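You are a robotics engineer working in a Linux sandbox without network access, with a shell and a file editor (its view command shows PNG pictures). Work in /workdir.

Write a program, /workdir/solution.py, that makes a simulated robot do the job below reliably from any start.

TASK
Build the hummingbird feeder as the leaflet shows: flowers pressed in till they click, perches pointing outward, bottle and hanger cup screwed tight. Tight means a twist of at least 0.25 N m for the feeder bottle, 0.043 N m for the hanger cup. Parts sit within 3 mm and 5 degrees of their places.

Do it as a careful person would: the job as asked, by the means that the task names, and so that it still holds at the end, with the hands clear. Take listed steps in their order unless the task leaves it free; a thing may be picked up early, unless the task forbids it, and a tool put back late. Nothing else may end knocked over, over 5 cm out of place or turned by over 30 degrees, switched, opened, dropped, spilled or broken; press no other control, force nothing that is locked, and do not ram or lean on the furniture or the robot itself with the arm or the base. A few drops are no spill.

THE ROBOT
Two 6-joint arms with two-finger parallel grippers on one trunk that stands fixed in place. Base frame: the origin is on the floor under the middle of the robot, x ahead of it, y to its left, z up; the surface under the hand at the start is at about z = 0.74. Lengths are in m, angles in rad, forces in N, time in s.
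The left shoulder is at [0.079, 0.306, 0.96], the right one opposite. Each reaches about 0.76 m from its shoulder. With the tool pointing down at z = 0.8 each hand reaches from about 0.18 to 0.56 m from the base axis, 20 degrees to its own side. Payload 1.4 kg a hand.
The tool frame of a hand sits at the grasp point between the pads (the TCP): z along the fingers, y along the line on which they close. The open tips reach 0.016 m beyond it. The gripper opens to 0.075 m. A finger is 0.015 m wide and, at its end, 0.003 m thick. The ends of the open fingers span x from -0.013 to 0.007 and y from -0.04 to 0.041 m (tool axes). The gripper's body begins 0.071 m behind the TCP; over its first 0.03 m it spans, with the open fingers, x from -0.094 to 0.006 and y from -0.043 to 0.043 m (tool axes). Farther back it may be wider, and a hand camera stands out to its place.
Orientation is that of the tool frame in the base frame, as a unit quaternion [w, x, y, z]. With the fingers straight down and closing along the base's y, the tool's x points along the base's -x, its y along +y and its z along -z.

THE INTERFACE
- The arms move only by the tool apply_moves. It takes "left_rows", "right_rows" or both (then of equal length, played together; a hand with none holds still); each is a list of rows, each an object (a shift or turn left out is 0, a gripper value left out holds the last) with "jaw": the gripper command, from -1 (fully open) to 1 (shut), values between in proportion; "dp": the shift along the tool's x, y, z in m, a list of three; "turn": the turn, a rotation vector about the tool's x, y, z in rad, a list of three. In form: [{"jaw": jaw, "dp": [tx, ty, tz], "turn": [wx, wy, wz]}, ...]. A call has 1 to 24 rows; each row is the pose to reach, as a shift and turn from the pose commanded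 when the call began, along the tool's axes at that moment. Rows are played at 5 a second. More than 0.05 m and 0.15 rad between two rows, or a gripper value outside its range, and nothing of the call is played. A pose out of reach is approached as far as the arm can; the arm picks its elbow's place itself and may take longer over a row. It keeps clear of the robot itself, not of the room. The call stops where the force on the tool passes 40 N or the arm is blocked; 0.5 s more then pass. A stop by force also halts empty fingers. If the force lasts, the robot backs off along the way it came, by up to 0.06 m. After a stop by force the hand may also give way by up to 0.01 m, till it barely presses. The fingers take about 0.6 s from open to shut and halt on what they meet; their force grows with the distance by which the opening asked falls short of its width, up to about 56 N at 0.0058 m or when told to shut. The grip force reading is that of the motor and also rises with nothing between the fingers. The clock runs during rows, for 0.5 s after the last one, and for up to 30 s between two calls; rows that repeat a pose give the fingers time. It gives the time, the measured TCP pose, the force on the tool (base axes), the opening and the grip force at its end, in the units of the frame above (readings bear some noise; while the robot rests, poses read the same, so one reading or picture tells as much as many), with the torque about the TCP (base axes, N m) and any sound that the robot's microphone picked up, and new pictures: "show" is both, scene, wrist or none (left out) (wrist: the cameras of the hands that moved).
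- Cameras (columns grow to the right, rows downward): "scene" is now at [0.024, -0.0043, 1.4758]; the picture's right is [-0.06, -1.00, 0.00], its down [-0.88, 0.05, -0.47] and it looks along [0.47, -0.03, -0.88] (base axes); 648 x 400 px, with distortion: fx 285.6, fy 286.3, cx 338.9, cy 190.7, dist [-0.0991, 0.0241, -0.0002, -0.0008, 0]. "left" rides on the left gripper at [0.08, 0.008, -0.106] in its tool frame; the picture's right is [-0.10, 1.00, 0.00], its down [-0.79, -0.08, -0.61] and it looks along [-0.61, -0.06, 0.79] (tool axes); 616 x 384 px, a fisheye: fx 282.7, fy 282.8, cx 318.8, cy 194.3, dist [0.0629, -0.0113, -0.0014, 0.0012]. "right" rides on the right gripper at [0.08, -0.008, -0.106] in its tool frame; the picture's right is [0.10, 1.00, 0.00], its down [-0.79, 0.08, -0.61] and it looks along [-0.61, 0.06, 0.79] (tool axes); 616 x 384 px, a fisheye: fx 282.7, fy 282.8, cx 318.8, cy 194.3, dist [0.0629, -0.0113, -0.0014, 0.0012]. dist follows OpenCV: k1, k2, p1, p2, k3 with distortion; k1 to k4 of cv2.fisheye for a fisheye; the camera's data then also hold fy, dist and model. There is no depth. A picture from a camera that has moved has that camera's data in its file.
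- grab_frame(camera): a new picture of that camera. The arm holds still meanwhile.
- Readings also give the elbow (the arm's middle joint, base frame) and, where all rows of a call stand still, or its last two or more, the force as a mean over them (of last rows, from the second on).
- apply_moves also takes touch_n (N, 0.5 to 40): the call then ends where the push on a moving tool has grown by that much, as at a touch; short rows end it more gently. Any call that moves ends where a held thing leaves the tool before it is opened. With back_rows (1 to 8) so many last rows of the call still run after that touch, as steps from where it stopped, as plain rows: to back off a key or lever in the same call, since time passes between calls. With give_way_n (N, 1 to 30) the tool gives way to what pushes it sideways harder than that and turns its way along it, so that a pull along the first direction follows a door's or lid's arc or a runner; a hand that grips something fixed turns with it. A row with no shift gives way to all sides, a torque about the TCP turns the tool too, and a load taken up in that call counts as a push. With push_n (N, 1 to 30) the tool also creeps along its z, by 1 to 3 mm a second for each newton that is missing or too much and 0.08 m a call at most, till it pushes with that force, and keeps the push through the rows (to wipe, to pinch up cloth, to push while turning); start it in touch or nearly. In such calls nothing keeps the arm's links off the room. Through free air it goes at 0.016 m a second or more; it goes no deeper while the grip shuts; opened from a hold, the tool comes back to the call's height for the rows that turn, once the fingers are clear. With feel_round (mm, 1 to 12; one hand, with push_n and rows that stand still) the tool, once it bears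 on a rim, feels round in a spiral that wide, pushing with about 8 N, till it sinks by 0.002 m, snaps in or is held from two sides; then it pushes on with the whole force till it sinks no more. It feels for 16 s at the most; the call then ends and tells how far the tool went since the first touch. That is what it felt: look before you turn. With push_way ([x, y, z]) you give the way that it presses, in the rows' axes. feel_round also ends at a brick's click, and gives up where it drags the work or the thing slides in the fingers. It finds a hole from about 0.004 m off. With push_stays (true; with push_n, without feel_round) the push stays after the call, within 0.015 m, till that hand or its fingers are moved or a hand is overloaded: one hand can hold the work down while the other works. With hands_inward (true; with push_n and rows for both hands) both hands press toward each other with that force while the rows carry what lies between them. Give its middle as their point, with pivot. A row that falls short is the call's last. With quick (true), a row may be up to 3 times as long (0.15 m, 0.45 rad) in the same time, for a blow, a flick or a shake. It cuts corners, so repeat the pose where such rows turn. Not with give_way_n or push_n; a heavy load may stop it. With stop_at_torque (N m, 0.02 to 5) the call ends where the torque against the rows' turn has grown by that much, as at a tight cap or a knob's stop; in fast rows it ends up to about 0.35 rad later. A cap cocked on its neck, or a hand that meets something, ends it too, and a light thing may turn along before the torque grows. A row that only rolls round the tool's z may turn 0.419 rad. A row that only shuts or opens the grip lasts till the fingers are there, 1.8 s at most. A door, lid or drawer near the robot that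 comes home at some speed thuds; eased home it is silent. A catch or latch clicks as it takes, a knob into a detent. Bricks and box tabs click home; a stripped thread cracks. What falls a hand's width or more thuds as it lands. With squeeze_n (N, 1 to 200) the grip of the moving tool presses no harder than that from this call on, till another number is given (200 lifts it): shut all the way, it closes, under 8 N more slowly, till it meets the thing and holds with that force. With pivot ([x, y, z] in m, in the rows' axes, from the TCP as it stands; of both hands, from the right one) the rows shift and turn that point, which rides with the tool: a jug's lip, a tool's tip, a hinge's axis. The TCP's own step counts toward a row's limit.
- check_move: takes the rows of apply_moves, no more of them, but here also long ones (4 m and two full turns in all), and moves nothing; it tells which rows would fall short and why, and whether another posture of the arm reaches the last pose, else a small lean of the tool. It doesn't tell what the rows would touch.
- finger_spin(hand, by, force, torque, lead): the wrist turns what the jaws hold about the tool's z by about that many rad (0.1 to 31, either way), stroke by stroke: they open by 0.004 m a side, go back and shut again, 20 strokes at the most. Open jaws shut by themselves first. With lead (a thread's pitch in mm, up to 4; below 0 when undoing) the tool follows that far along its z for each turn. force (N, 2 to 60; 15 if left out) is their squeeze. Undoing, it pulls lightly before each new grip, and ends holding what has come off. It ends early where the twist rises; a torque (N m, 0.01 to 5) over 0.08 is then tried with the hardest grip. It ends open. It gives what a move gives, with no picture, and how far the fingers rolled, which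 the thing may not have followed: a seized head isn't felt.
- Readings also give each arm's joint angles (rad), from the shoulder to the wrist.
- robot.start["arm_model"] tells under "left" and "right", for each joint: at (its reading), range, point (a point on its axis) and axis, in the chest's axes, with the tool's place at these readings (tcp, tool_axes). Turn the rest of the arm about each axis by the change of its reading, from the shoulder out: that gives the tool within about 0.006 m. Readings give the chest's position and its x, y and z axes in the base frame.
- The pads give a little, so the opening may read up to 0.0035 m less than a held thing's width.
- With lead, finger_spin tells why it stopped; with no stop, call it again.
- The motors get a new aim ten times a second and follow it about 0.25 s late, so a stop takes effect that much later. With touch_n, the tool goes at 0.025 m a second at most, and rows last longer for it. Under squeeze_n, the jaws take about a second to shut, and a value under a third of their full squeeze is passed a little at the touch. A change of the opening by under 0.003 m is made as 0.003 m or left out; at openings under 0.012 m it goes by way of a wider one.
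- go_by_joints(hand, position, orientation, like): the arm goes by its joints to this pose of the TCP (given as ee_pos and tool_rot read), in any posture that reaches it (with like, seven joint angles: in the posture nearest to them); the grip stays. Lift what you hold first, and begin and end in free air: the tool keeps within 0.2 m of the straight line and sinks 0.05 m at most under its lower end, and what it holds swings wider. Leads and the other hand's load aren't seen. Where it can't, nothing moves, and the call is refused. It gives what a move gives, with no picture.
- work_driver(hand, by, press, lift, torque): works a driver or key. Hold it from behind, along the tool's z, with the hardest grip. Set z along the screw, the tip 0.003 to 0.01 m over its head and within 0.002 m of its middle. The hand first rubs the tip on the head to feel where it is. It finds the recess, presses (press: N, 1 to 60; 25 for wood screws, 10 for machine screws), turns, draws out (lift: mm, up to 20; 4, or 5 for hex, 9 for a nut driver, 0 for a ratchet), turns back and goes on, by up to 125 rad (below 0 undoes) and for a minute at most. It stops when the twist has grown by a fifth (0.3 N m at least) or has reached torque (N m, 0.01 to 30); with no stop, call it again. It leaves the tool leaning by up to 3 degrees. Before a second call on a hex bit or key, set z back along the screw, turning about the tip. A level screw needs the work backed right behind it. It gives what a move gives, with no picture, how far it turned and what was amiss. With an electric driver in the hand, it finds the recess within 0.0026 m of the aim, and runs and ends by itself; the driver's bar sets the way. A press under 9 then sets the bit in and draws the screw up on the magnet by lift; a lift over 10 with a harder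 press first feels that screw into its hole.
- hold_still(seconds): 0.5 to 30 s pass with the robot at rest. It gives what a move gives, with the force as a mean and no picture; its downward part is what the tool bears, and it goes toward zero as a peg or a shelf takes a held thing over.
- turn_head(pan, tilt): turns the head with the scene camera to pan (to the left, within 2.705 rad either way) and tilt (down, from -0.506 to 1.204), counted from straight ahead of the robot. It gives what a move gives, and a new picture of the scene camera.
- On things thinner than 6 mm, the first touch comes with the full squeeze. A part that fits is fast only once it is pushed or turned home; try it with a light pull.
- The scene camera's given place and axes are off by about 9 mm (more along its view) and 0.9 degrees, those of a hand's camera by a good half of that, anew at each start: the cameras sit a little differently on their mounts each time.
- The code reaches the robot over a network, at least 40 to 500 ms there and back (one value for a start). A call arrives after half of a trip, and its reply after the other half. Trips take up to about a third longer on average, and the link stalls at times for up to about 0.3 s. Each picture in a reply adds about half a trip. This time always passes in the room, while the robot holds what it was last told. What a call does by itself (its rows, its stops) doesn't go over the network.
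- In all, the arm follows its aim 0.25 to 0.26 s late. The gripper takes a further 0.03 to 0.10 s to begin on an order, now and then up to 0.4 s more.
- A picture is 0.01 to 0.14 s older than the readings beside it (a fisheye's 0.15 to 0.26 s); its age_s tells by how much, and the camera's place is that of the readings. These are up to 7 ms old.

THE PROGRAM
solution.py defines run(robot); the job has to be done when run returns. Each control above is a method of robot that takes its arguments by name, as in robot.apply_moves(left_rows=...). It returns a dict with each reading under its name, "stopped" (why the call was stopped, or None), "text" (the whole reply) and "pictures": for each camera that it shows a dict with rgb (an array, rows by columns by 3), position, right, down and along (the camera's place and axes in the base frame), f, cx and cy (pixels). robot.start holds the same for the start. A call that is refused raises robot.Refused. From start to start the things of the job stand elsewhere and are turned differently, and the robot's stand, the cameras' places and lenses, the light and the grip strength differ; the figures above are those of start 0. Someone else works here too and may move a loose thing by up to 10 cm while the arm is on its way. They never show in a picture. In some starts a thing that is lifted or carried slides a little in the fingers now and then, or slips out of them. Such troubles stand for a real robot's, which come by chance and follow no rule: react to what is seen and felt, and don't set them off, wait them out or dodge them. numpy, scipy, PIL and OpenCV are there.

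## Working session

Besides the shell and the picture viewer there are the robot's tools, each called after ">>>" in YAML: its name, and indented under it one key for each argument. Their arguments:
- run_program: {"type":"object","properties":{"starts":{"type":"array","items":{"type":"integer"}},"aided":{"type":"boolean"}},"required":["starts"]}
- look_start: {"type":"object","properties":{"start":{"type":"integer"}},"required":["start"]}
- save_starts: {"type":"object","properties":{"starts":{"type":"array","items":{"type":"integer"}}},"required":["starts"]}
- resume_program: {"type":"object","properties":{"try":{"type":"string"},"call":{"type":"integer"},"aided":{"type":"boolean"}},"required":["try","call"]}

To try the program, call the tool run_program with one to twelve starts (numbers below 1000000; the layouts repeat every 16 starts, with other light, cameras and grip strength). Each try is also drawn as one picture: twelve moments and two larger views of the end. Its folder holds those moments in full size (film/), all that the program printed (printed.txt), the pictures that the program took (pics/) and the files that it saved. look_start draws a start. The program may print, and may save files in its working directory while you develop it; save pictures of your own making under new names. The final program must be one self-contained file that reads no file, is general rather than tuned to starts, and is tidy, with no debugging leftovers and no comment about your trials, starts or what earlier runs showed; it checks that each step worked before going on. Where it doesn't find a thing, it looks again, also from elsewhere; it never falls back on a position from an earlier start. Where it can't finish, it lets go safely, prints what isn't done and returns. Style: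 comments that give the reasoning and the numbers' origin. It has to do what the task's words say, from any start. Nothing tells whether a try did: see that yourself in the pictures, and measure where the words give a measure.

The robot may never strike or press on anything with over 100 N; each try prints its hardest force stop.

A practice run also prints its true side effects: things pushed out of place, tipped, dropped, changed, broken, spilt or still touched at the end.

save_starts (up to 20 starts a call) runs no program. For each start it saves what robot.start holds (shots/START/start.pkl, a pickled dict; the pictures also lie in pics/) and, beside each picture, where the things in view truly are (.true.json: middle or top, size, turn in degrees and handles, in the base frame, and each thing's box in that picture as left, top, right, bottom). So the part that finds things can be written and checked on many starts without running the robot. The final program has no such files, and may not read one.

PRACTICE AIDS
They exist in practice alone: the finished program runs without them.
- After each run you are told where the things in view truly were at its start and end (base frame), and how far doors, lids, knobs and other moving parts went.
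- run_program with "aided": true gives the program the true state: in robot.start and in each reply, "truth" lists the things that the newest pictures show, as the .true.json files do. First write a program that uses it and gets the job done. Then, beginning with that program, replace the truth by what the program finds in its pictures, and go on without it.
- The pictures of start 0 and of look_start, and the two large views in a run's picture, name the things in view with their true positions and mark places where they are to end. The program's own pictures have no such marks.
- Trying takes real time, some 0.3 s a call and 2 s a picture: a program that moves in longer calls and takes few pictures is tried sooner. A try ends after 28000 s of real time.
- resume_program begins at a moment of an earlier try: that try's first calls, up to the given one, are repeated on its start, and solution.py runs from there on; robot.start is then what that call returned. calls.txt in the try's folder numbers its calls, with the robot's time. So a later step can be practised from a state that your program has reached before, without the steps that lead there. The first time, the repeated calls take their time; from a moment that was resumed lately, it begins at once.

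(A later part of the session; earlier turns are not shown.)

```bash
cd /workdir/dev; cat src/50_arm.py src/55_kinds.py
```

```text
# ---------------------------------------------------------------- the arms

# Link lengths and joint ranges are those of robot.start["arm_model"], without its dummy third joint.
UPPER_ARM, FOREARM, WRIST, TOOL = 0.264, (0.245, 0.06), 0.074, (0.044, 0.1663)
LOWEST = np.array([-2.583, -1.536, 0.035, -1.536, 0.035, -2.059])
HIGHEST = np.array([3.019, 2.059, 3.054, 1.536, 3.107, 2.059])
# From the readings while pressing on the table: each joint's spring (N m / rad), and how far it stays
# behind its aim through friction (rad).
STIFFNESS = np.array([80, 80, 80, 10, 10, 10.0])
FRICTION = np.array([3.7, 13, 6.5, 5, 7, 5]) * 1e-3
SHORT_MOVE = np.array([0.8, 1.05, 0.7, 0.85, 0.85, 0.75])  # the share of that which shows in moves of a millimetre or two
PLAY = 0.003  # half the first joint's backlash; gravity keeps the others' to one side
# Rough link masses (link, centre, kg): only the trend of the sag matters, its size is estimated.
MASSES = ((1, (0, 0, 0.13), 1.2), (2, (0.12, 0, 0.05), 0.9), (3, (0.05, 0, 0.03), 0.45), (4, (0, 0, 0), 0.35),
          (5, (-0.03, 0, -0.1), 0.8))
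DOWN = turn(Y, np.pi)
# What the error model leaves unexplained at one posture.
WOBBLE = spread(0.7 * MM, 0.004)


def link_frames(sign, q):
    """The six link frames (the last is the tool's) over the arm's foot; sign is 1 for the right arm."""
    q = np.moveaxis(q, -1, 0)
    steps = (shift(z=0.04) @ turn(Z, sign * q[0]), shift(0.02) @ turn(Y, q[1]),
             shift(z=UPPER_ARM) @ turn(Y, q[2] - np.pi / 2), shift(FOREARM[0], 0, FOREARM[1]) @ turn(Y, q[3]),
             shift(WRIST) @ turn(Z, sign * (np.pi / 2 - q[4])),
             turn(X, sign * q[5]) @ turn(Y, np.pi / 2) @ shift(TOOL[0], 0, TOOL[1]))
    frames = [steps[0]]
    for step in steps[1:]:
        frames.append(frames[-1] @ step)
    return np.stack(frames, -3)


def joint_motions(sign, frames):
    """For each joint the motion that one rad gives (..., 6 components, 6 joints), about the frames' origin."""
    axes = np.stack([sign * frames[..., 0, :3, 2], frames[..., 1, :3, 1], frames[..., 2, :3, 1], frames[..., 3, :3, 1],
                     -sign * frames[..., 4, :3, 2], sign * frames[..., 4, :3, 0]], -2)
    return np.swapaxes(np.concatenate([np.cross(frames[..., :3, 3][..., [0, 1, 2, 3, 4, 4], :], axes), axes], -1), -1, -2)


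def joints_for(sign, pose):
    """Inverse kinematics, elbow up; NaN where the arm is too short."""
    wrist = apply(pose, np.array([-TOOL[0], 0, -TOOL[1]]))[..., 0, :]
    swing = np.arctan2(wrist[..., 1], wrist[..., 0])
    local = turn(Z, -swing) @ pose
    yaw, pitch = np.arcsin(np.clip(local[..., 1, 2], -1, 1)), np.arctan2(-local[..., 2, 2], local[..., 0, 2])
    out = np.hypot(wrist[..., 0], wrist[..., 1]) - 0.02 - WRIST * np.cos(pitch)
    up = wrist[..., 2] - 0.04 + WRIST * np.sin(pitch)
    span, fore = np.hypot(out, up), np.hypot(*FOREARM)
    with np.errstate(invalid="ignore"):
        shoulder = np.arctan2(out, up) - np.arccos((UPPER_ARM ** 2 + span ** 2 - fore ** 2) / (2 * UPPER_ARM * span))
        elbow = np.arccos((span ** 2 - UPPER_ARM ** 2 - fore ** 2) / (2 * UPPER_ARM * fore))
    elbow = elbow + np.arctan2(FOREARM[1], FOREARM[0])
    roll = turn(Z, -yaw) @ turn(Y, -pitch) @ local
    return np.stack([sign * swing, shoulder, elbow, (pitch - shoulder - elbow + 1.5 * np.pi) % (2 * np.pi) - np.pi,
                     np.pi / 2 - sign * yaw, sign * np.arctan2(roll[..., 2, 1], roll[..., 1, 1])], -1)


def leeway(q):
    """How far (rad) a posture is from a joint's end, a straight elbow or the wrist's gimbal lock."""
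    low, high = LOWEST + [0, 0, 0.45, 0, 0.15, 0], HIGHEST - [0, 0, 0, 0, 0.15, 0]
    return np.nan_to_num(np.minimum(q - low, high - q).min(-1), nan=-9)


class Joints(Node):
    """The chain from foot to tool.  Estimated for each joint: offset, sag under load, backlash."""

    def __init__(self, belief, foot, sign):
        # Offsets (rad), sag (rad / N m), backlash (rad) and the first joint's play, from fits to many views.
        usual = np.r_[np.zeros(6), 0, 0.4, 1.2, 3, 2, 2, 0, 0, 0, 2, 1, 0, 2.5] * 1e-3
        super().__init__(belief, foot, usual, np.r_[25, 15, 15, 35, 25, 35, 0, 0.5, 1.2, 2.5, 2.5, 2.5, 0, 0, 0, 2, 2, 1.5, 1.2] * 1e-3)
        self.sign, self.read, self.play, self.known = sign, np.zeros(6), 0.0, (None, None, None, None)

    def causes(self, q):
        """(..., 6, 19): what each estimated quantity adds to each joint's angle at these readings."""
        frames = link_frames(self.sign, q)
        motions, load = joint_motions(self.sign, frames), np.zeros(q.shape)
        for link, centre, mass in MASSES:
            place = apply(frames[..., link, :, :], np.array(centre))[..., 0, :]
            rise = motions[..., 2, :] + motions[..., 3, :] * place[..., 1:2] - motions[..., 4, :] * place[..., :1]
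            load -= 9.8 * mass * rise * (np.arange(6) <= link)
        eye = np.eye(6) + 0 * q[..., None]
        return np.concatenate([eye, eye * load[..., None], eye * np.tanh(load / 0.05)[..., None],
                               -eye[..., :1] * self.play_at(q)[..., None, None]], -1)

    def play_at(self, q):
        return np.clip(self.play + (q[..., 0] - self.read[0]) / PLAY, -1, 1)

    def frames(self, q):
        return self.parent.pose() @ link_frames(self.sign, q + self.causes(q) @ self.value)

    def pose(self):
        inputs = (self.read, self.value, self.parent.value)
        if any(new is not old for new, old in zip(inputs, self.known)):
            self.known = inputs + (self.frames(self.read)[5],)
        return self.known[3]

    def motions(self):
        return joint_motions(self.sign, self.frames(self.read)) @ self.causes(self.read)

    def drift(self):
        return self.value - self.prior

    def step(self, change):
        self.value = self.value + change


def camera_pose(picture):
    u, _, v = np.linalg.svd(np.c_[picture["right"], picture["down"], picture["along"]])
    return frame(u @ v, picture["position"])


def eased(count):
    t = np.arange(1, count + 1) / count
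    return t * t * (3 - 2 * t)


class Arm:
    """One arm: where its hand truly is, and moves that allow for its soft, sticky joints."""

    def __init__(self, robot, belief, side):
        self.robot, self.side, self.sign = robot, side, 1 if side == "right" else -1
        self.origin = shift(0.06, -0.3 * self.sign, 0.92)
        self.foot = Node(belief, None, self.origin, spread(2 * MM, (0.012, 0.02, 0.001)))
        self.joints = Joints(belief, self.foot, self.sign)
        self.hand = Node(belief, self.joints, np.eye(4), WOBBLE)
        self.held, self.grip, self.span = None, None, 0.0  # the part in the hand, by which of its grips, how wide
        self.jaw, self.heard = FULL_OPENING, ""
        self.note(robot.start)
        self.aim = self.q
        picture = robot.start["pictures"][side]
        self.camera = Node(belief, self.hand, inverse(self.read_pose(self.q)) @ camera_pose(picture),
                           spread((4 * MM, 4 * MM, 10 * MM), 0.01))
        self.cast = colour_cast(picture["rgb"])

    @property
    def q(self):
        return self.joints.read

    def pose(self):
        return self.hand.pose()

    def read_pose(self, q):
        return self.origin @ link_frames(self.sign, q)[..., 5, :, :]

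    def note(self, reply):
        """Take in a reply's readings.  The position is the steadiest of them, so it refines the angles."""
        q = np.delete(reply[self.side + "_joint angles"], 2)
        told = frame(Rotation.from_quat(np.roll(reply[self.side + "_tool_rot"], -1)).as_matrix(), reply[self.side + "_ee_pos"])
        frames = self.origin @ link_frames(self.sign, q)
        weights = 1 / spread(0.12 * MM, 0.001)
        rows = weights[:, None] * (adjoint(inverse(frames[5])) @ joint_motions(self.sign, frames))
        q = q + np.linalg.solve(rows.T @ rows + np.eye(6) / 0.0006 ** 2, rows.T @ (weights * to_twist(inverse(frames[5]) @ told)))
        # The unexplained error belongs to a posture: it fades as the arm moves on, and a new one comes.
        keep = np.exp(-abs(q - self.q).max() / 0.4)
        covariance = self.hand.belief.covariance
        covariance[self.hand.slot] *= keep
        covariance[:, self.hand.slot] *= keep
        self.hand.loosen(WOBBLE * np.sqrt(1.03 - keep ** 2))
        self.hand.value = self.hand.prior = from_twist(keep * to_twist(self.hand.value))
        self.joints.play, self.joints.read = self.joints.play_at(q), q
        self.width = reply[self.side + "_width"]
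        self.force, self.twist = np.array(reply[self.side + "_force"]), reply[self.side + "_moment"][2]
        self.heard += reply.get("text", "")

    def solve(self, poses):
        """The readings at which the hand truly has these poses."""
        true = joints_for(self.sign, inverse(self.foot.pose()) @ poses)
        q = true - self.joints.value[:6]
        good = leeway(q) > -0.1
        for _ in range(2):
            q[good] = true[good] - self.joints.causes(q[good]) @ self.joints.value
        return q

    def solve_near(self, poses):
        """The same close to the present posture, where the hand's present error holds too."""
        return self.solve(poses @ inverse(self.hand.value))

    def rows(self, aims):
        twists, last = to_twist(inverse(self.read_pose(self.aim)) @ self.read_pose(aims)), np.zeros(3)
        for twist in twists:  # past half a turn, a rotation vector has to run on and not flip
            twist[3:] = last = min(twist[3:], twist[3:] - 2 * np.pi * unit(twist[3:]), key=lambda way: np.linalg.norm(way - last))
        return {self.side + "_rows": [{"dp": t[:3].tolist(), "turn": t[3:].tolist(), "jaw": 1 - 2 * self.jaw / FULL_OPENING}
                                      for t in twists]}

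    def allowed(self, corners):
        """Whether the robot, which keeps clear of itself, would go through these postures."""
        postures = np.vstack([np.linspace(a, b, 24 // len(corners) + 1)[1:] for a, b in zip([self.q] + corners, corners)])
        try:
            return "short" not in self.robot.check_move(**self.rows(postures))["text"]
        except self.robot.Refused:
            return True  # too long to be checked in one go; play notices a row that falls short

    def play(self, aims, **options):
        """Send the joints' aims as rows.  Raises Failed if the robot stops or falls short on the way."""
        for some in np.array_split(aims, (len(aims) + 19) // 20):
            try:
                reply = self.robot.apply_moves(**self.rows(some), **options)
            except self.robot.Refused as refusal:
                raise Failed(f"the robot refuses a move of the {self.side} arm: {refusal}")
            self.note(reply)
            self.aim = some[-1]
            if reply["stopped"] or "out of reach" in reply["text"]:
                self.take_aim()
                raise Failed(f"the {self.side} arm stopped: {reply['stopped'] or 'out of reach'}")

    def take_aim(self):
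        """After a stop the robot's commanded pose is unknown: command the present one outright."""
        for _ in range(4):
            self.aim, pose = self.q, self.read_pose(self.q)
            try:
                return self.note(self.robot.go_by_joints(
                    hand=self.side, position=pose[:3, 3].tolist(), like=np.insert(self.q, 2, 0).tolist(),
                    orientation=np.roll(Rotation.from_matrix(pose[:3, :3]).as_quat(), 1).tolist()))
            except self.robot.Refused:  # too near the robot itself: up and away from it first
                away = pose[:3, :3].T @ [0.006, -0.004 * self.sign, 0.01]
                self.note(self.robot.apply_moves(**{self.side + "_rows": [{"dp": away.tolist()}]}))

    def bearing(self, q):
        """How far the joints' aims have to lead to bear the held part."""
        if not self.held:
            return np.zeros(6)
        return self.winding(q, apply(self.read_pose(q) @ self.held.value, self.held.shape.centre)[0], self.held.kind.weight * Z)

    def lead(self, ways, q=None):
        """What to add to the joints' aims so that they arrive, moving these ways (-1 to 1)."""
        return ways * FRICTION + self.bearing(self.q if q is None else q)

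    def spaced(self, aims):
        """The aims, with more between them wherever a step would pass a row's limits (0.05 m, 0.15 rad)."""
        if not np.isfinite(aims).all():
            raise Failed(f"the {self.side} arm cannot reach that far")
        out, last = [], self.aim
        for aim in aims:
            step = to_twist(inverse(self.read_pose(last)) @ self.read_pose(aim))
            count = int(max(np.linalg.norm(step[:3]) / 0.044, np.linalg.norm(step[3:]) / 0.135)) + 1
            out += list(np.linspace(last, aim, count + 1)[1:])
            last = aim
        return np.array(out)

    def leading(self, postures):
        """Aims for these postures, each joint's leading by its friction in the way that it moves."""
        ways = np.clip((self.aim - self.q - self.lead(0)) / FRICTION, -1, 1)
        aims, last = [], self.q
        for q in postures:
            ways = np.clip(ways + (q - last) / 0.001, -1, 1)
            aims.append(q + self.lead(ways, q))
            last = q
        return np.array(aims + aims[-1:])

    def follow(self, postures):
        self.play(self.spaced(self.leading(postures)))
        # Near itself the robot may cut a row a little short without a word; all later rows would be off by that.
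        lag = self.aim - self.q - self.lead(0)
        miss = to_twist(inverse(self.read_pose(self.q)) @ self.read_pose(self.q + lag - np.clip(lag, -2 * FRICTION, 2 * FRICTION)))
        if (abs(miss) > spread(5 * MM, 0.03)).any():
            self.take_aim()

    def winding(self, postures, point, force, torque=np.zeros(3)):
        """How far each joint's aim has to lead for the hand to exert this force at a point, and this torque."""
        return np.r_[force, torque + np.cross(point, force)] @ joint_motions(self.sign, self.joints.frames(postures)) / STIFFNESS

    def settle(self, held, target, allowed, tries=4):
        """Bring a frame that rides on the hand to a target, within what is allowed along and about its axes.

        The big joints stick and then jump by 2 mm or so, so the wrist makes the last, small corrections.
        Each move lands about 0.7 mm off by chance, so more tries only help by luck.
        """
        for _ in range(tries):
            pose = self.pose() @ held
            miss = to_twist(inverse(pose) @ target) / allowed
            if abs(miss).max() < 1:
                return
            rows = adjoint(inverse(pose)) @ joint_motions(self.sign, self.joints.frames(self.q)) / allowed[:, None]
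            for moving in (np.arange(6) > 2, np.ones(6, bool)):
                some = rows * moving
                step = np.linalg.solve(some.T @ some + np.eye(6) / 0.02 ** 2, some.T @ miss)
                if abs(rows @ step - miss).max() < 0.7:
                    break
            way = np.sign(step) * (abs(step) > 0.001)
            aim = self.q + step * abs(way) + self.lead(way * SHORT_MOVE)
            self.play(self.spaced([(self.aim + aim) / 2, aim, aim]))

    def travel(self, corners):
        """Straight in joint space from corner to corner, slowing at each so that the lag cuts none."""
        postures, last = [], self.q
        for q in corners:
            poses = self.read_pose(np.linspace(last, q, 9))
            steps = to_twist(inverse(poses[:-1]) @ poses[1:])
            count = 12 * max(np.linalg.norm(steps[:, :3], axis=1).max() / 0.04, np.linalg.norm(steps[:, 3:], axis=1).max() / 0.13)
            postures += list(last + eased(int(count) + 2)[:, None] * (q - last))
            last = q
        self.follow(postures)

    def line_to(self, pose, count):
        start = self.pose()
        return self.solve_near(start @ from_twist(eased(count)[:, None] * to_twist(inverse(start) @ pose)))

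    def glide(self, pose, pace=0.008):
        """In a straight line, at about that many m a row."""
        step = to_twist(inverse(self.pose()) @ pose)
        postures = self.line_to(pose, int(max(np.linalg.norm(step[:3]) / pace, np.linalg.norm(step[3:]) / 0.07)) + 2)
        if leeway(postures).min() < -0.02:
            raise Failed(f"the {self.side} arm cannot reach that far")
        self.follow(postures)

    def relax(self):
        """Aim where the joints are, so that they press on nothing."""
        aim = self.q + self.lead(0)
        self.play(self.spaced([(self.aim + aim) / 2, aim]))

    def press(self, point, force):
        """Push with a force at a point of the hand, building it up over a second."""
        aim = self.q + self.lead(0) + self.winding(self.q, point, force)
        try:
            self.play(self.spaced(self.aim + eased(5)[:, None] * (aim - self.aim)))
        except Failed:
            pass  # a hard push counts as a blocked arm; what it has done shows in the part

    def set_jaw(self, opening, **options):
        self.jaw = float(np.clip(opening, 0, FULL_OPENING))
        self.play(self.aim[None], **options)

    def load(self):
        """The weight (N) that the hand bears."""
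        return -self.robot.hold_still(seconds=2)[self.side + "_force"][2]

    def gripping(self):
        """Whether the shut fingers have a thing of the expected width between them; the pads give by up to 3.5 mm."""
        return self.width > max(self.span - 4 * MM, 0.4 * self.span)

    def view(self):
        return View(self.robot.grab_frame(camera=self.side)["pictures"][self.side], self.camera, self.cast)


def finger_spheres():
    """(x, y from the pad's plane, z, radius) of spheres that fill one finger."""
    out = []
    for z in (14, 11, 8, 4, 0, -5, -10, -16, -23, -31, -41, -53):
        x, inner, outer = (np.interp(z, FINGER[:, 0], FINGER[:, k]) for k in (1, 2, 3))
        r = (outer - inner) / 2
        count = int((FINGER_EDGE - x - 2 * r) / max(1.6 * r, 3.2)) + 2
        out += [(along, inner + r, z, r) for along in np.linspace(x + r, FINGER_EDGE - r, count)]
    return np.array(out) * MM


FINGER_SPHERES = finger_spheres()
# Finger slide, roll housing and camera with its stalk (tool frame), and the links (link, x, z, radius), in mm.
BODY_SPHERES = np.array([(x, y, -84, 20) for x in (-80, -56, -32, -8) for y in (-30, 0, 30)]
                        + [(-44, 0, z, 37) for z in (-115, -145, -175, -200)]
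                        + [(10, 0, -122, 16), (35, 0, -124, 14), (60, 0, -122, 14), (88, 0, -118, 27)]) * MM
LINK_SPHERES = ([(1, 0, z, 50) for z in (130, 200, 264)] + [(2, x, 60, 48) for x in (40, 90, 140, 190, 245)]
                + [(3, 37, 20, 48), (3, 74, 35, 48)])


def hand_spheres(opening):
    finger = FINGER_SPHERES + [0, opening / 2, 0, 0]
    return np.vstack([finger, finger * [1, -1, 1, 1], BODY_SPHERES])


def arm_spheres(frames, opening):
    """Centres (..., n, 3) and radii of spheres round the whole arm."""
    hand = hand_spheres(opening)
    links = [apply(frames[..., link, :, :], np.array([x, 0, z]) * MM) for link, x, z, _ in LINK_SPHERES]
    return (np.concatenate([apply(frames[..., 5, :, :], hand[:, :3])] + links, -2),
            np.r_[hand[:, 3], [r * MM for *_, r in LINK_SPHERES]])


def gaps(centres, radii, other_centres, other_radii):
    """For each of the first spheres, the gap to the nearest of the others."""
    squares = (centres ** 2).sum(-1)[..., None] + (other_centres ** 2).sum(-1) - 2 * centres @ other_centres.T
    return (np.sqrt(np.maximum(squares, 0)) - other_radii).min(-1) - radii


# ---------------------------------------------------------------- the kinds of things, and how to hold them

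class Grips:
    """Hand poses in a part's frame, with the width between the pads and whether they do for mounting."""

    def __init__(self, shape, spots, weight):
        """spots: (middle between the pads, turns of the closing line y, width, mm from the fingertips, mounts)."""
        poses, widths, mounts = [], [], []
        for middle, turns, width, inset, mount in spots:
            some = combos(shift(*np.multiply(middle, MM)), turns, turn(Y, circle(24)), turn(Z, [0, np.pi]),
                          shift(z=(inset - FINGER[-1, 0]) * MM))
            some = some[self.gap(shape, some, (width + 5) * MM) > 1.5 * MM]
            poses.append(some)
            widths += [width * MM] * len(some)
            mounts.append(-some[:, 2, 2] > mount)
        self.poses, self.widths, self.mounts = np.concatenate(poses), np.array(widths), np.concatenate(mounts)
        # Thin spots make poor grips, and so do those far from the middle of a heavy part: it may swing round.
        levers = np.linalg.norm(self.poses[:, :3, 3] - shape.centre, axis=1)
        self.costs = 0.8 * (self.widths < 6 * MM) + 4 * ramp(weight * levers, 0.07, 0.09)

    @staticmethod
    def gap(shape, poses, opening):
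        """How near the fingers are to the part itself."""
        hand = hand_spheres(opening)
        return (shape.distance(apply(poses, hand[:, :3]), 0.05) - hand[:, 3]).min(-1)


class Kind:
    """period: the turn about z after which it looks the same.  tumbles: the orientations to try when it may
    lie any way.  level: it normally stands flat.  squeeze, weight: in N."""

    def __init__(self, name, shape, colour, period, tumbles=None, level=False, spots=(), squeeze=25, weight=0.0, screwed=False):
        self.name, self.shape, self.colour, self.period = name, shape, colour, period
        self.tumbles, self.level, self.squeeze, self.weight, self.screwed = tumbles, level, squeeze, weight, screwed
        self.grips = Grips(shape, spots, weight) if spots else None


def half_turn(count):
    return turn(Z, circle(count, np.pi))


# A grip mounts its part if the fingers point down the part's axis at least this well (a cosine).
# What is to be screwed has to be held straight from behind.
SLANTED, STRAIGHT, NEVER = 0.49, 0.999, 2
BASIN = Kind("basin", basin_shape(), CLEAR, 2 * np.pi / 3, level=True, weight=2.0,
             spots=[((x, y, 15), turn(Z, angle), 16.6, 5.5, NEVER) for (x, y), angle in zip(on_thirds(SOCKET_CIRCLE + 3), THIRDS)])
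COVER = Kind("cover", cover_shape(), RED, 2 * np.pi / 3, all_turns(120, 4, 2 * np.pi / 3), level=True,
             spots=[((0, 0, z), half_turn(9), 46.6, 5.5, SLANTED) for z in (12, 14.5)])
FLOWER = Kind("flower", flower_shape(), YELLOW, np.pi / 3, all_turns(100, 2, np.pi / 3),
              spots=[((0, 0, 20), half_turn(3), 22.9, 4.5, SLANTED), ((0, 0, 5), half_turn(6), 7.4, 5, NEVER),
                     ((0, 0, 20), turn(Z, 30 * DEG) @ half_turn(3), 24.9, 4.5, NEVER)])
PERCH = Kind("perch", perch_shape(), GREEN, 2 * np.pi, all_turns(150, 20),
             spots=[((0, 0, 28), half_turn(1), 13.1, 6, SLANTED), ((2, 0, 31), half_turn(1), 13.1, 4.5, SLANTED),
                    ((0, 0, 8), half_turn(2), 10.1, 5, NEVER), ((22, 0, 25), half_turn(1), 5, 5, NEVER),
                    ((31, 0, 25), turn(X, np.pi / 2), 5, 6, NEVER)])
BOTTLE = Kind("bottle", bottle_shape(), RED, 0, all_turns(500, 1), squeeze=45, weight=1.6, screwed=True,
              spots=[((0, 0, z), half_turn(4), 55, 10, mount) for z, mount in ((42, NEVER), (56, NEVER), (80, NEVER), (108, STRAIGHT))]
              + [((0, 0, 9), half_turn(12), 25.2, 6, NEVER)])
CUP = Kind("hanger cup", cup_shape(), COPPER, np.pi, all_turns(180, 3, np.pi), squeeze=15, screwed=True,
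           spots=[((0, 0, 24), half_turn(6), 45.2, 6, STRAIGHT), ((0, 0, 5.5), half_turn(6), 18.8, 5, NEVER),
                  ((0, 0, 49), half_turn(1), 3.2, 8, NEVER)])
# The boards that the parts came on are only known as obstacles.
BOARDS = [Kind("bottle rack", rack_shape(), BOARD, 2 * np.pi, level=True),
          Kind("flower board", flower_board_shape(), BOARD, np.pi, level=True),
          Kind("perch board", perch_board_shape(), BOARD, 2 * np.pi, level=True)]
# The gripper's body and roll housing, as far as they hide things from the other camera.
HAND_BODY = Shape([(prism(oblong(-94, 6, -43, 43), -101, -57), NOTHING), (prism(ring(32, 10, (-44, 0)), -200, -100), NOTHING)])

# How far a thing may have shifted unseen: standing flat, lying any way, in the fingers, mounted.
SLACK_LEVEL, SLACK_LOOSE = spread((0.02, 0.02, 0), (0, 0, 0.2)), spread(0.008, 0.15)
SLACK_HELD, SLACK_MOUNTED = spread(3 * MM, 0.15), spread(2.5 * MM, 0.1)


class Thing(Node):
    def __init__(self, belief, kind):
        self.kind, self.shape, self.known, self.slack = kind, kind.shape, False, SLACK_LOOSE
        self.failed, self.turned = [], 0.0  # the picks that did not work; how far it has been screwed down
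        super().__init__(belief, None, np.eye(4), np.zeros(6))

    def give(self):
        """Its motions for shifts along and turns about the axes in which it gives: at its middle, its seat or the pads."""
        seat = np.eye(4) if isinstance(self.parent, Thing) else inverse(self.value)
        axes = adjoint(shift(*self.shape.centre) if self.parent is None else seat)
        axes[5] *= self.kind.period > 0  # no picture shows a round thing's turn about its axis
        return axes

    def blur(self, deviation):
        return self.give() @ super().blur(deviation) @ self.give().T

    def put(self, parent, pose, deviation, slack):
        self.reset(parent, pose if parent is None else inverse(parent.pose()) @ pose, deviation)
        self.known, self.slack = True, slack

    def lose(self):
        self.put(None, self.pose(), SLACK_LOOSE, SLACK_LOOSE)
        self.known = False

    def stand(self, pose, doubt):
        """Level on the table at this place and heading."""
        pose = shift(pose[0, 3], pose[1, 3], TABLE) @ turn(Z, heading(pose))
        self.put(None, pose, spread((doubt, doubt, 1 * MM), (0.003, 0.003, doubt / 0.04)), SLACK_LEVEL)

    def trouble(self, arm):
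        """An added cost for each grip: those like one that has failed are tried last."""
        poses = self.kind.grips.poses
        return sum((3 * ramp(angle_between(poses, pick.grip), 0.7, 0) for pick in self.failed if pick.arm is arm), np.zeros(len(poses)))

    def middle(self):
        return apply(self.pose(), self.shape.centre)[0]
```

```bash
cd /workdir/dev; cat src/60_scene.py src/70_motion.py
```

```text
# ---------------------------------------------------------------- what is where

def support(count):
    """The share of an outline that was found; a few points alone prove little."""
    return count[0] / (count[1] + 4)


def evidence(covariance, normal, gradient):
    """The log likelihood, but for a constant, of a measurement under a prior."""
    blend = np.eye(6) + covariance @ normal
    return (gradient @ np.linalg.solve(blend, covariance @ gradient) - np.linalg.slogdet(blend)[1]) / 2


class Fit:
    """A shape, with all that is mounted on it, laid on its edges in a view."""

    def __init__(self, view, members, others, pose, prior, reaches):
        start = pose
        for reach in reaches:
            self.measured = [pose @ local for _, local in members]
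            own = [(shape, where) for (shape, _), where in zip(members, self.measured)]
            self.terms = [view.measure(shape, where, others + own, reach) for shape, where in own]
            normal, gradient, self.count = (sum(values) for values in zip(*self.terms))
            axes = adjoint(pose)
            self.normal, drift = axes.T @ normal @ axes, to_twist(inverse(start) @ pose)
            change = np.linalg.solve(np.eye(6) + prior @ self.normal, prior @ (axes.T @ gradient + self.normal @ drift))
            pose = pose @ from_twist(change - drift)
        self.pose, self.support = pose, support(self.count)
        if members[0][0].glossy.any():
            self.distrust(apply(inverse(pose), view.pose[:3, 3])[0], members[0][0])

    def distrust(self, eye, shape):
        """Reflections shift a glossy outline as a whole, by a millimetre or so; seen end on, it tells no tilt."""
        tilt = 0.01 + 0.1 * ramp(abs(unit(eye - shape.centre)[2]), 0.75, 0.87)
        near = adjoint(self.pose @ shift(z=np.clip(eye[2], 0.02, 0.13) if tilt > 0.02 else shape.centre[2]))
        normal, gradient, count = self.terms[0]
        blend = np.linalg.inv(np.eye(6) + normal @ near @ np.diag(spread(0.6 * MM, tilt) ** 2) @ near.T)
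        self.terms[0] = blend @ normal, blend @ gradient, count
        self.normal = adjoint(self.pose).T @ blend @ normal @ adjoint(self.pose)


MOVED, ANYWHERE = 0.13, 0.3  # how far a thing is sought: others move things by up to 0.1 m
NARROW, WIDE = (5, 4, 3, 2, 2), (12, 10, 8, 6, 4, 3, 2, 2)  # how far (px) edges are sought, step by step


class Scene:
    """Both arms and all things in one estimate, and its update from pictures."""

    def __init__(self, robot):
        self.robot, self.belief, self.chance = robot, Belief(), np.random.default_rng(0)
        self.left, self.right = self.arms = [Arm(robot, self.belief, side) for side in ("left", "right")]
        self.things = [Thing(self.belief, kind) for kind in [BASIN, COVER, BOTTLE, CUP] + [FLOWER, PERCH] * 3 + BOARDS]
        self.basin, self.cover, self.bottle, self.cup = self.things[:4]
        picture = robot.turn_head(pan=0.0, tilt=1.0)["pictures"]["scene"]  # straight ahead shows the whole table
        self.head = Node(self.belief, None, camera_pose(picture), spread((5 * MM, 5 * MM, 9 * MM), 0.012))

    def other(self, arm):
        return self.right if arm is self.left else self.left

    def family(self, thing):
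        return [thing] + [part for part in self.things if part.known and part.parent is thing]

    def members(self, thing):
        back = inverse(thing.pose())
        return [(part.shape, back @ part.pose()) for part in self.family(thing)]

    def bodies(self, without):
        return ([(thing.shape, thing.pose()) for thing in self.things if thing.known and thing not in without]
                + [(shape, arm.pose()) for arm in self.arms if arm.hand not in without
                   for shape in (fingers_shape(arm.width), HAND_BODY)])

    def known_points(self, without, spacing=3 * MM):
        clouds = [apply(thing.pose(), thing.shape.skin(spacing)[0]) for thing in self.things
                  if thing.known and thing not in without and thing.kind.colour != BOARD]
        return np.vstack(clouds + [np.zeros((0, 3))])

    def relative(self, node, other):
        """How a node's pose as seen from another changes with the estimated quantities, in its own axes."""
        return adjoint(inverse(node.pose())) @ (node.jacobian() - other.jacobian())

    def doubt(self, node, other):
        rows = self.relative(node, other)
        return rows @ self.belief.covariance @ rows.T

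    def linearised(self, view, nodes, fit):
        """A fit as normal equations for all estimated quantities."""
        normal, gradient = 0, 0
        for node, measured, (node_normal, node_gradient, _) in zip(nodes, fit.measured, fit.terms):
            own, rows = adjoint(measured), self.relative(node, view.camera)
            weight = own.T @ node_normal @ own
            miss = to_twist(inverse(measured) @ view.pose @ inverse(view.camera.pose()) @ node.pose())
            normal, gradient = normal + rows.T @ weight @ rows, gradient + rows.T @ (own.T @ node_gradient - weight @ miss)
        return normal, gradient

    def update(self, view, nodes, fit):
        for _ in range(3):
            covariance = self.belief.step(*self.linearised(view, nodes, fit))
        self.belief.accept(covariance)
        view.pose = view.camera.pose()

    def see_fingers(self, arm, view):
        """The fingers' outline ties the camera to the hand.  Tells whether it was found."""
        fingers, prior = [(fingers_shape(arm.width), np.eye(4))], self.doubt(arm.hand, arm.camera)
        # The camera may be farther off its place than edges are sought, most of all along its view.
        starts = view.pose @ combos(shift([0, -0.006, 0.006]), shift(y=[0, -0.006, 0.006]), shift(z=[0, -0.012, 0.012]))
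        fit = max((Fit(view, fingers, [], start @ inverse(view.pose) @ arm.pose(), prior, (8, 6, 4, 3, 2, 2)) for start in starts),
                  key=lambda fit: fit.support)
        if fit.support > 0.55:
            self.update(view, [arm.hand], fit)
        return fit.support > 0.55

    def rematch(self, view, thing, reach):
        """Poses near the believed one, shifted and turned on the table, that suit the colours in a view."""
        spacing = 0.7 * match_cell(thing.shape.radius)
        skins = [(apply(local, shape.skin(spacing)[0]), shape.skin(spacing)[1]) for shape, local in self.members(thing)]
        turns = turn(Z, np.arange(-55, 61 if reach < ANYWHERE else 301, 5) * DEG) @ frame(thing.pose()[:3, :3])
        return match_poses([view], np.vstack([s[0] for s in skins]), np.concatenate([s[1] for s in skins]), turns,
                           thing.middle(), reach, (0,) if thing.slack is SLACK_LEVEL else (0, 0.008), 3,
                           self.known_points(self.family(thing)))

    def observe(self, view, thing, reach=MOVED):
        """Update the estimate with a thing's outline in a view.  Tells whether it was found.

        If it is not where it should be, it is sought as far as it may have slid or, by reach, been moved.
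        """
        view.pose = view.camera.pose()
        family, members, pose = self.family(thing), self.members(thing), thing.pose()
        others, tight, slack = self.bodies(family), self.doubt(thing, view.camera), thing.blur(thing.slack)
        sure = 0.5 if self.bottle in family else 0.62  # reflections break up the bottle's outline
        fit = Fit(view, members, others, pose, tight, NARROW)
        if fit.support < sure + 0.15 and reach:
            starts = [pose]
            if fit.support < sure and thing.parent is None:
                starts += self.rematch(view, thing, reach)
            elif fit.support < sure:
                starts += list(pose @ from_twist(1.5 * np.vstack([np.eye(6), -np.eye(6)]) * thing.slack @ thing.give().T))
            for start in starts:
                wide = Fit(view, members, others, start, tight + slack, WIDE)
                if wide.support > fit.support + (0.06 if start is pose or thing.parent is None else 0.12):
                    fit = wide
                if fit.support > sure + 0.15:
                    break
        if fit.support < sure - 0.15 or fit.count[0] < 18:
            return False
        miss = fit.normal @ to_twist(inverse(pose) @ fit.pose)
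        moved = evidence(tight + slack, fit.normal, miss) > evidence(tight, fit.normal, miss) + 3
        if moved and (fit.support < sure - 0.05 or fit.count[0] < 28):
            return False
        if moved and thing.slack is SLACK_LEVEL:
            thing.stand(fit.pose, 0.02)
        elif moved:
            thing.put(thing.parent, fit.pose, thing.slack, thing.slack)
        self.update(view, family, fit)
        if thing.slack is SLACK_LOOSE:
            self.ground(thing)
        return True

    def ground(self, thing):
        """A loose part that is found near the table's top, or under it, rests on it."""
        points = apply(thing.pose(), thing.shape.vertices)
        lowest = points[points[:, 2].argmin()]
        miss = TABLE - lowest[2]
        if miss > -3 * MM:
            row = np.r_[Z, np.cross(lowest, Z)] @ thing.jacobian() / (1.5 * MM)
            self.belief.accept(self.belief.step(np.outer(row, row), row * miss / (1.5 * MM)))

    def identify(self, views, place, things):
        """Which of these unplaced things lies at a place, and how.  The arm is still at the last view."""
        tried = []
        for thing in {thing.kind: thing for thing in things}.values():
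            kind = thing.kind
            points, colours = kind.shape.skin(0.7 * match_cell(kind.shape.radius))
            level = turn(Z, circle(round(kind.period / (3 * DEG)), kind.period)) if kind.level else None
            for turns in (level, kind.tumbles):
                if turns is None or (kind.level and turns is not level and tried[-1][0] > 0.55):
                    continue
                flat = turns is level
                # Both views together tell most, but only where the arm's error is the same in both.
                poses = [pose for some, heights in ((views, (0, 0.005, 0.01)), (views[:1], (0,)), (views[1:], (0,)))
                         for pose in match_poses(some, points, colours, turns, place, 0.02 + 0.7 * kind.shape.radius,
                                                 (0,) if flat else heights, 2 if flat else 4, self.known_points(()))]
                fits = [self.judge(views, kind.shape, pose, flat) + (thing, flat) for pose in poses]
                tried.append(max(fits, key=lambda entry: entry[0]))
        score, pose, thing, flat = max(tried, key=lambda entry: entry[0])
        for twist in self.chance.normal(0, spread(2 * MM, 0.18), (12, 6)):  # out of a false minimum
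            if 0.4 < score < 0.82 and not flat:
                start = pose @ shift(*thing.shape.centre) @ from_twist(twist) @ shift(*-thing.shape.centre)
                score, pose = max((score, pose), self.judge(views, thing.shape, start, flat), key=lambda entry: entry[0])
        if score < (0.48 if thing.kind.colour == BOARD or thing.kind is BOTTLE else 0.6):
            return None
        if thing.kind is BOTTLE:  # it is eight-sided and lies on one of its flats
            pose = pose @ turn(Z, np.arctan2(pose[2, 1], pose[2, 0]))
        if flat:
            thing.stand(pose, 3 * MM)
        else:
            thing.put(None, pose, spread(3 * MM, 0.1), SLACK_LOOSE)
        self.observe(views[-1], thing, 0)
        return thing

    def judge(self, views, shape, pose, flat):
        """A guessed pose refined on the views in turn, each of which may be off by its own error; and its support."""
        members, others, counts = [(shape, np.eye(4))], self.bodies(()), []
        doubt = prior = np.diag((spread((0.01, 0.01, 2 * MM), (0.005, 0.005, 0.1)) if flat else spread(8 * MM, 0.25)) ** 2)
        for view, reaches in zip(views * 2, (WIDE, WIDE, WIDE[2:], WIDE[2:])):
            fit = Fit(view, members, others, pose, doubt, reaches)
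            doubt = np.linalg.inv(np.linalg.inv(prior) + fit.normal) + np.diag(spread(2.5 * MM, 0.01) ** 2)
            pose, counts = fit.pose, counts + [fit.count]
            if len(counts) == 2 and max(map(support, counts)) < 0.3:
                break
        return support(sum(counts[-2:])), pose


# ---------------------------------------------------------------- paths

# The robot's own deck and the arms' feet on it, triangulated from the cameras: front, half width, bottom, top.
DECK, FEET = (0.159, 0.43, 0.795, 0.861), (0.13, 0.4, 0.86, 0.93)
SHY = 0.01  # by check_move, the robot keeps its arms about this far from them
ROOM = 0.02  # clearance sought on free paths: the arm runs up to 0.01 m off its aim
WALL_YS = np.arange(-0.7, 0.6, 0.02)


def from_deck(points):
    x, y, z = np.moveaxis(points, -1, 0)
    return np.min([np.linalg.norm(np.maximum([x - front, abs(y) - half, np.maximum(bottom - z, z - top)], 0), axis=0)
                   for front, half, bottom, top in (DECK, FEET)], 0)


def from_refusal(arm, postures, opening):
    """How far the arm, by its readings, stays from where the robot stops it before the deck."""
    centres, radii = arm_spheres(arm.origin @ link_frames(arm.sign, postures), opening)
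    return (from_deck(centres) - radii).min(-1) - SHY


class Motion(Scene):
    """Clearances, routes, and places to look from."""

    def __init__(self, robot):
        super().__init__(robot)
        self.wall, self.edge = np.full(len(WALL_YS), 9.0), 0.0  # x of the leaflets' feet and the table's near edge
        self.wary = 0.045  # the arms' bulk keeps this much farther from the leaflets; less once they are calibrated

    def clearance(self, centres, radii, without=(), limit=ROOM, table=True):
        """The least gap from each set of spheres (..., n, 3) to the room and the things that nobody holds."""
        x, y, z = np.moveaxis(centres, -1, 0)
        lean = np.minimum(0.25 * (z - TABLE), 0.055) - self.wary * ramp(radii, 0.003, 0.01)
        wall = np.hypot(np.maximum(np.interp(y, WALL_YS, self.wall) + lean - x, 0), np.maximum(z - TABLE - 0.27, 0))
        # Brushing the table does no harm, so it counts as 2 mm farther away.
        gap = np.minimum(np.minimum(z - TABLE + 2 * MM if table else 1, np.minimum(wall, from_deck(centres))) - radii, limit)
        radii = np.broadcast_to(radii, gap.shape)
        for thing in self.things:
            if thing.known and thing not in without and all(thing is not arm.held for arm in self.arms):
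                near = np.linalg.norm(centres - thing.middle(), axis=-1) < thing.shape.radius + radii + limit
                for some in (near & (radii < 0.008), near & (radii >= 0.008)):
                    if some.any():
                        reach = limit + radii[some].max()
                        distance = thing.shape.distance(apply(inverse(thing.pose()), centres[some]), reach)
                        gap[some] = np.minimum(gap[some], distance - radii[some])
        return gap.min(-1)

    def spheres(self, arm, postures, opening=None):
        """Spheres round the arm and what it holds."""
        frames = arm.joints.frames(postures)
        centres, radii = arm_spheres(frames, arm.width if opening is None else opening)
        if arm.held:
            points = apply(arm.held.value, arm.held.shape.skin(8 * MM)[0])
            centres = np.concatenate([centres, apply(frames[..., 5, :, :], points)], -2)
            radii = np.r_[radii, np.full(len(points), 2 * MM)]
        return centres, radii

    def room(self, arm, postures, elbow_room=0.0):
        """The arm's clearance in these postures; the other arm counts as nearer by elbow_room."""
        centres, radii = self.spheres(arm, postures)
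        other_centres, other_radii = self.spheres(self.other(arm), self.other(arm).q)
        apart = np.array([gaps(some, radii, other_centres, other_radii).min() for some in centres])
        return np.min([self.clearance(centres, radii), apart - elbow_room, from_refusal(arm, postures, arm.width)], 0)

    def free(self, arm, corners, ends):
        """Whether a path keeps its distance; near its ends it only has to gain on their own clearance."""
        legs = [np.linspace(a, b, int(abs(b - a).max() / 0.045) + 2) for a, b in zip(corners, corners[1:])]
        postures = np.vstack(legs)
        places = arm.read_pose(postures)[:, :3, 3]
        needed = np.minimum(*(gap - 2 * MM + 0.15 * np.linalg.norm(places - places[k], axis=1) for k, gap in zip((0, -1), ends)))
        needed = np.minimum(needed, 0.9 * ROOM)
        return all((self.room(arm, postures[k::3]) >= needed[k::3]).all() for k in range(min(3, len(postures))))

    def route(self, arm, goal, then=()):
        """Corners of a free path to a posture, or None: straight, over the top, or by a random detour.

        then: postures that the robot also has to allow, straight on from there.
        """
        if leeway(goal) < -0.02 or not np.isfinite(then).all():
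            return None
        ends = self.room(arm, np.array([arm.q, goal]))
        poses = arm.joints.frames(np.array([arm.q, goal]))[:, 5]
        lifts = shift([0, -0.03, -0.07], 0, [0.04, 0.08, 0.1])
        raised = [[[]] + [[q] for q in arm.solve(np.vstack([lifts @ pose, pose @ shift(z=[-0.045])])) if leeway(q) > 0] for pose in poses]
        # Far from its ends a path stays high if it can, as something may have been moved under it.
        far = np.linalg.norm(poses[0, :2, 3] - poses[1, :2, 3]) > 0.08
        low = (poses[:, 2, 3] < TABLE + 0.085) & far
        ways = [a + b for a, b in sorted(((a, b) for a in raised[0] for b in raised[1]),
                                         key=lambda way: (np.array([len(way[0]), len(way[1])]) != low).sum())]
        for _ in range(40):
            detour = (arm.q + goal) / 2 + self.chance.normal([0, -0.25, 0, 0, 0, 0], 0.3)
            if leeway(detour) > 0:
                ways.append(raised[0][self.chance.integers(len(raised[0]))] + [detour] + raised[1][self.chance.integers(len(raised[1]))])
        free = (way + [goal] for way in ways if self.free(arm, [arm.q] + way + [goal], ends))
        return next((way for way in islice(free, 3) if arm.allowed(way + list(then))), None)

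    def go(self, arm, goal, then=()):
        corners = self.route(arm, goal, then)
        if corners is None:
            raise Blocked(f"the {arm.side} arm finds no free way")
        arm.travel(corners)

    def park(self, *arms):
        """To the side, out of the other arm's way and the head camera's sight."""
        for arm in arms:
            goal = arm.solve((shift(0.24, -0.47 * arm.sign, 0.96) @ turn(Z, -0.5 * arm.sign) @ DOWN)[None])[0]
            if abs(goal - arm.q).max() > 0.1:
                self.go(arm, goal)

    def make_room(self, arm, point):
        if np.linalg.norm(self.other(arm).pose()[:2, 3] - point[:2]) < 0.4:
            self.park(self.other(arm))

    def look(self, arm, *where, **how):
        self.post(arm, *where, **how)
        return arm.view()

    def post(self, arm, point, unlike=(), distance=0.16, height=0.03, without=()):
        """Take the arm's camera near a point, from a direction unlike the given ones.

        height: the hand stays that far above the table, for things not yet known.
        """
        turns = combos(turn(Z, circle(12)), turn(Y, np.array([10, -15, -35]) * DEG), turn(X, np.array([-25, 0, 25]) * DEG), DOWN)
        # Above the picture's middle, so that the fingers stay short of the point and do not hide it.
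        aims = [np.array([0, -np.sin(up), np.cos(up)]) * distance * k for up in (0.15, 0.32, 0.48) for k in (1, 1.15, 1.35, 1.6)]
        poses = shift(*point) @ combos(turns, shift(*-apply(arm.camera.value, np.array(aims)).T))
        postures = arm.solve(poses)
        eyes = (poses @ arm.camera.value)[:, :3, 3]
        ways = unit(point - eyes)
        cost = (np.linalg.norm(point - eyes, axis=1) / 0.04 + 0.6 * np.linalg.norm(postures - arm.q, axis=1)
                + 4 * ramp(ways[:, 2], -0.5, -0.2) + sum(4 * ramp(ways @ way, 0.5, 1.0) for way in unlike))
        good = np.flatnonzero((leeway(postures) > 0.1) & (poses[:, 2, 3] > TABLE + height + 0.02))
        other = self.spheres(self.other(arm), self.other(arm).q)
        for some in np.array_split(good[np.argsort(cost[good])], len(good) // 20 + 1):
            sight = point - ways[some, None] * np.arange(0.03, 0.13, 0.008)[:, None]
            seen = np.minimum(self.clearance(sight, 0.0, without), gaps(sight, 0.0, *other).min(-1)) > 6 * MM
            for k in some[seen]:
                corners = self.room(arm, postures[k][None], 0.025)[0] > 0.8 * ROOM and self.route(arm, postures[k])
                if corners:
                    return arm.travel(corners)
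        raise Blocked(f"the {arm.side} arm finds no place to look from")
```

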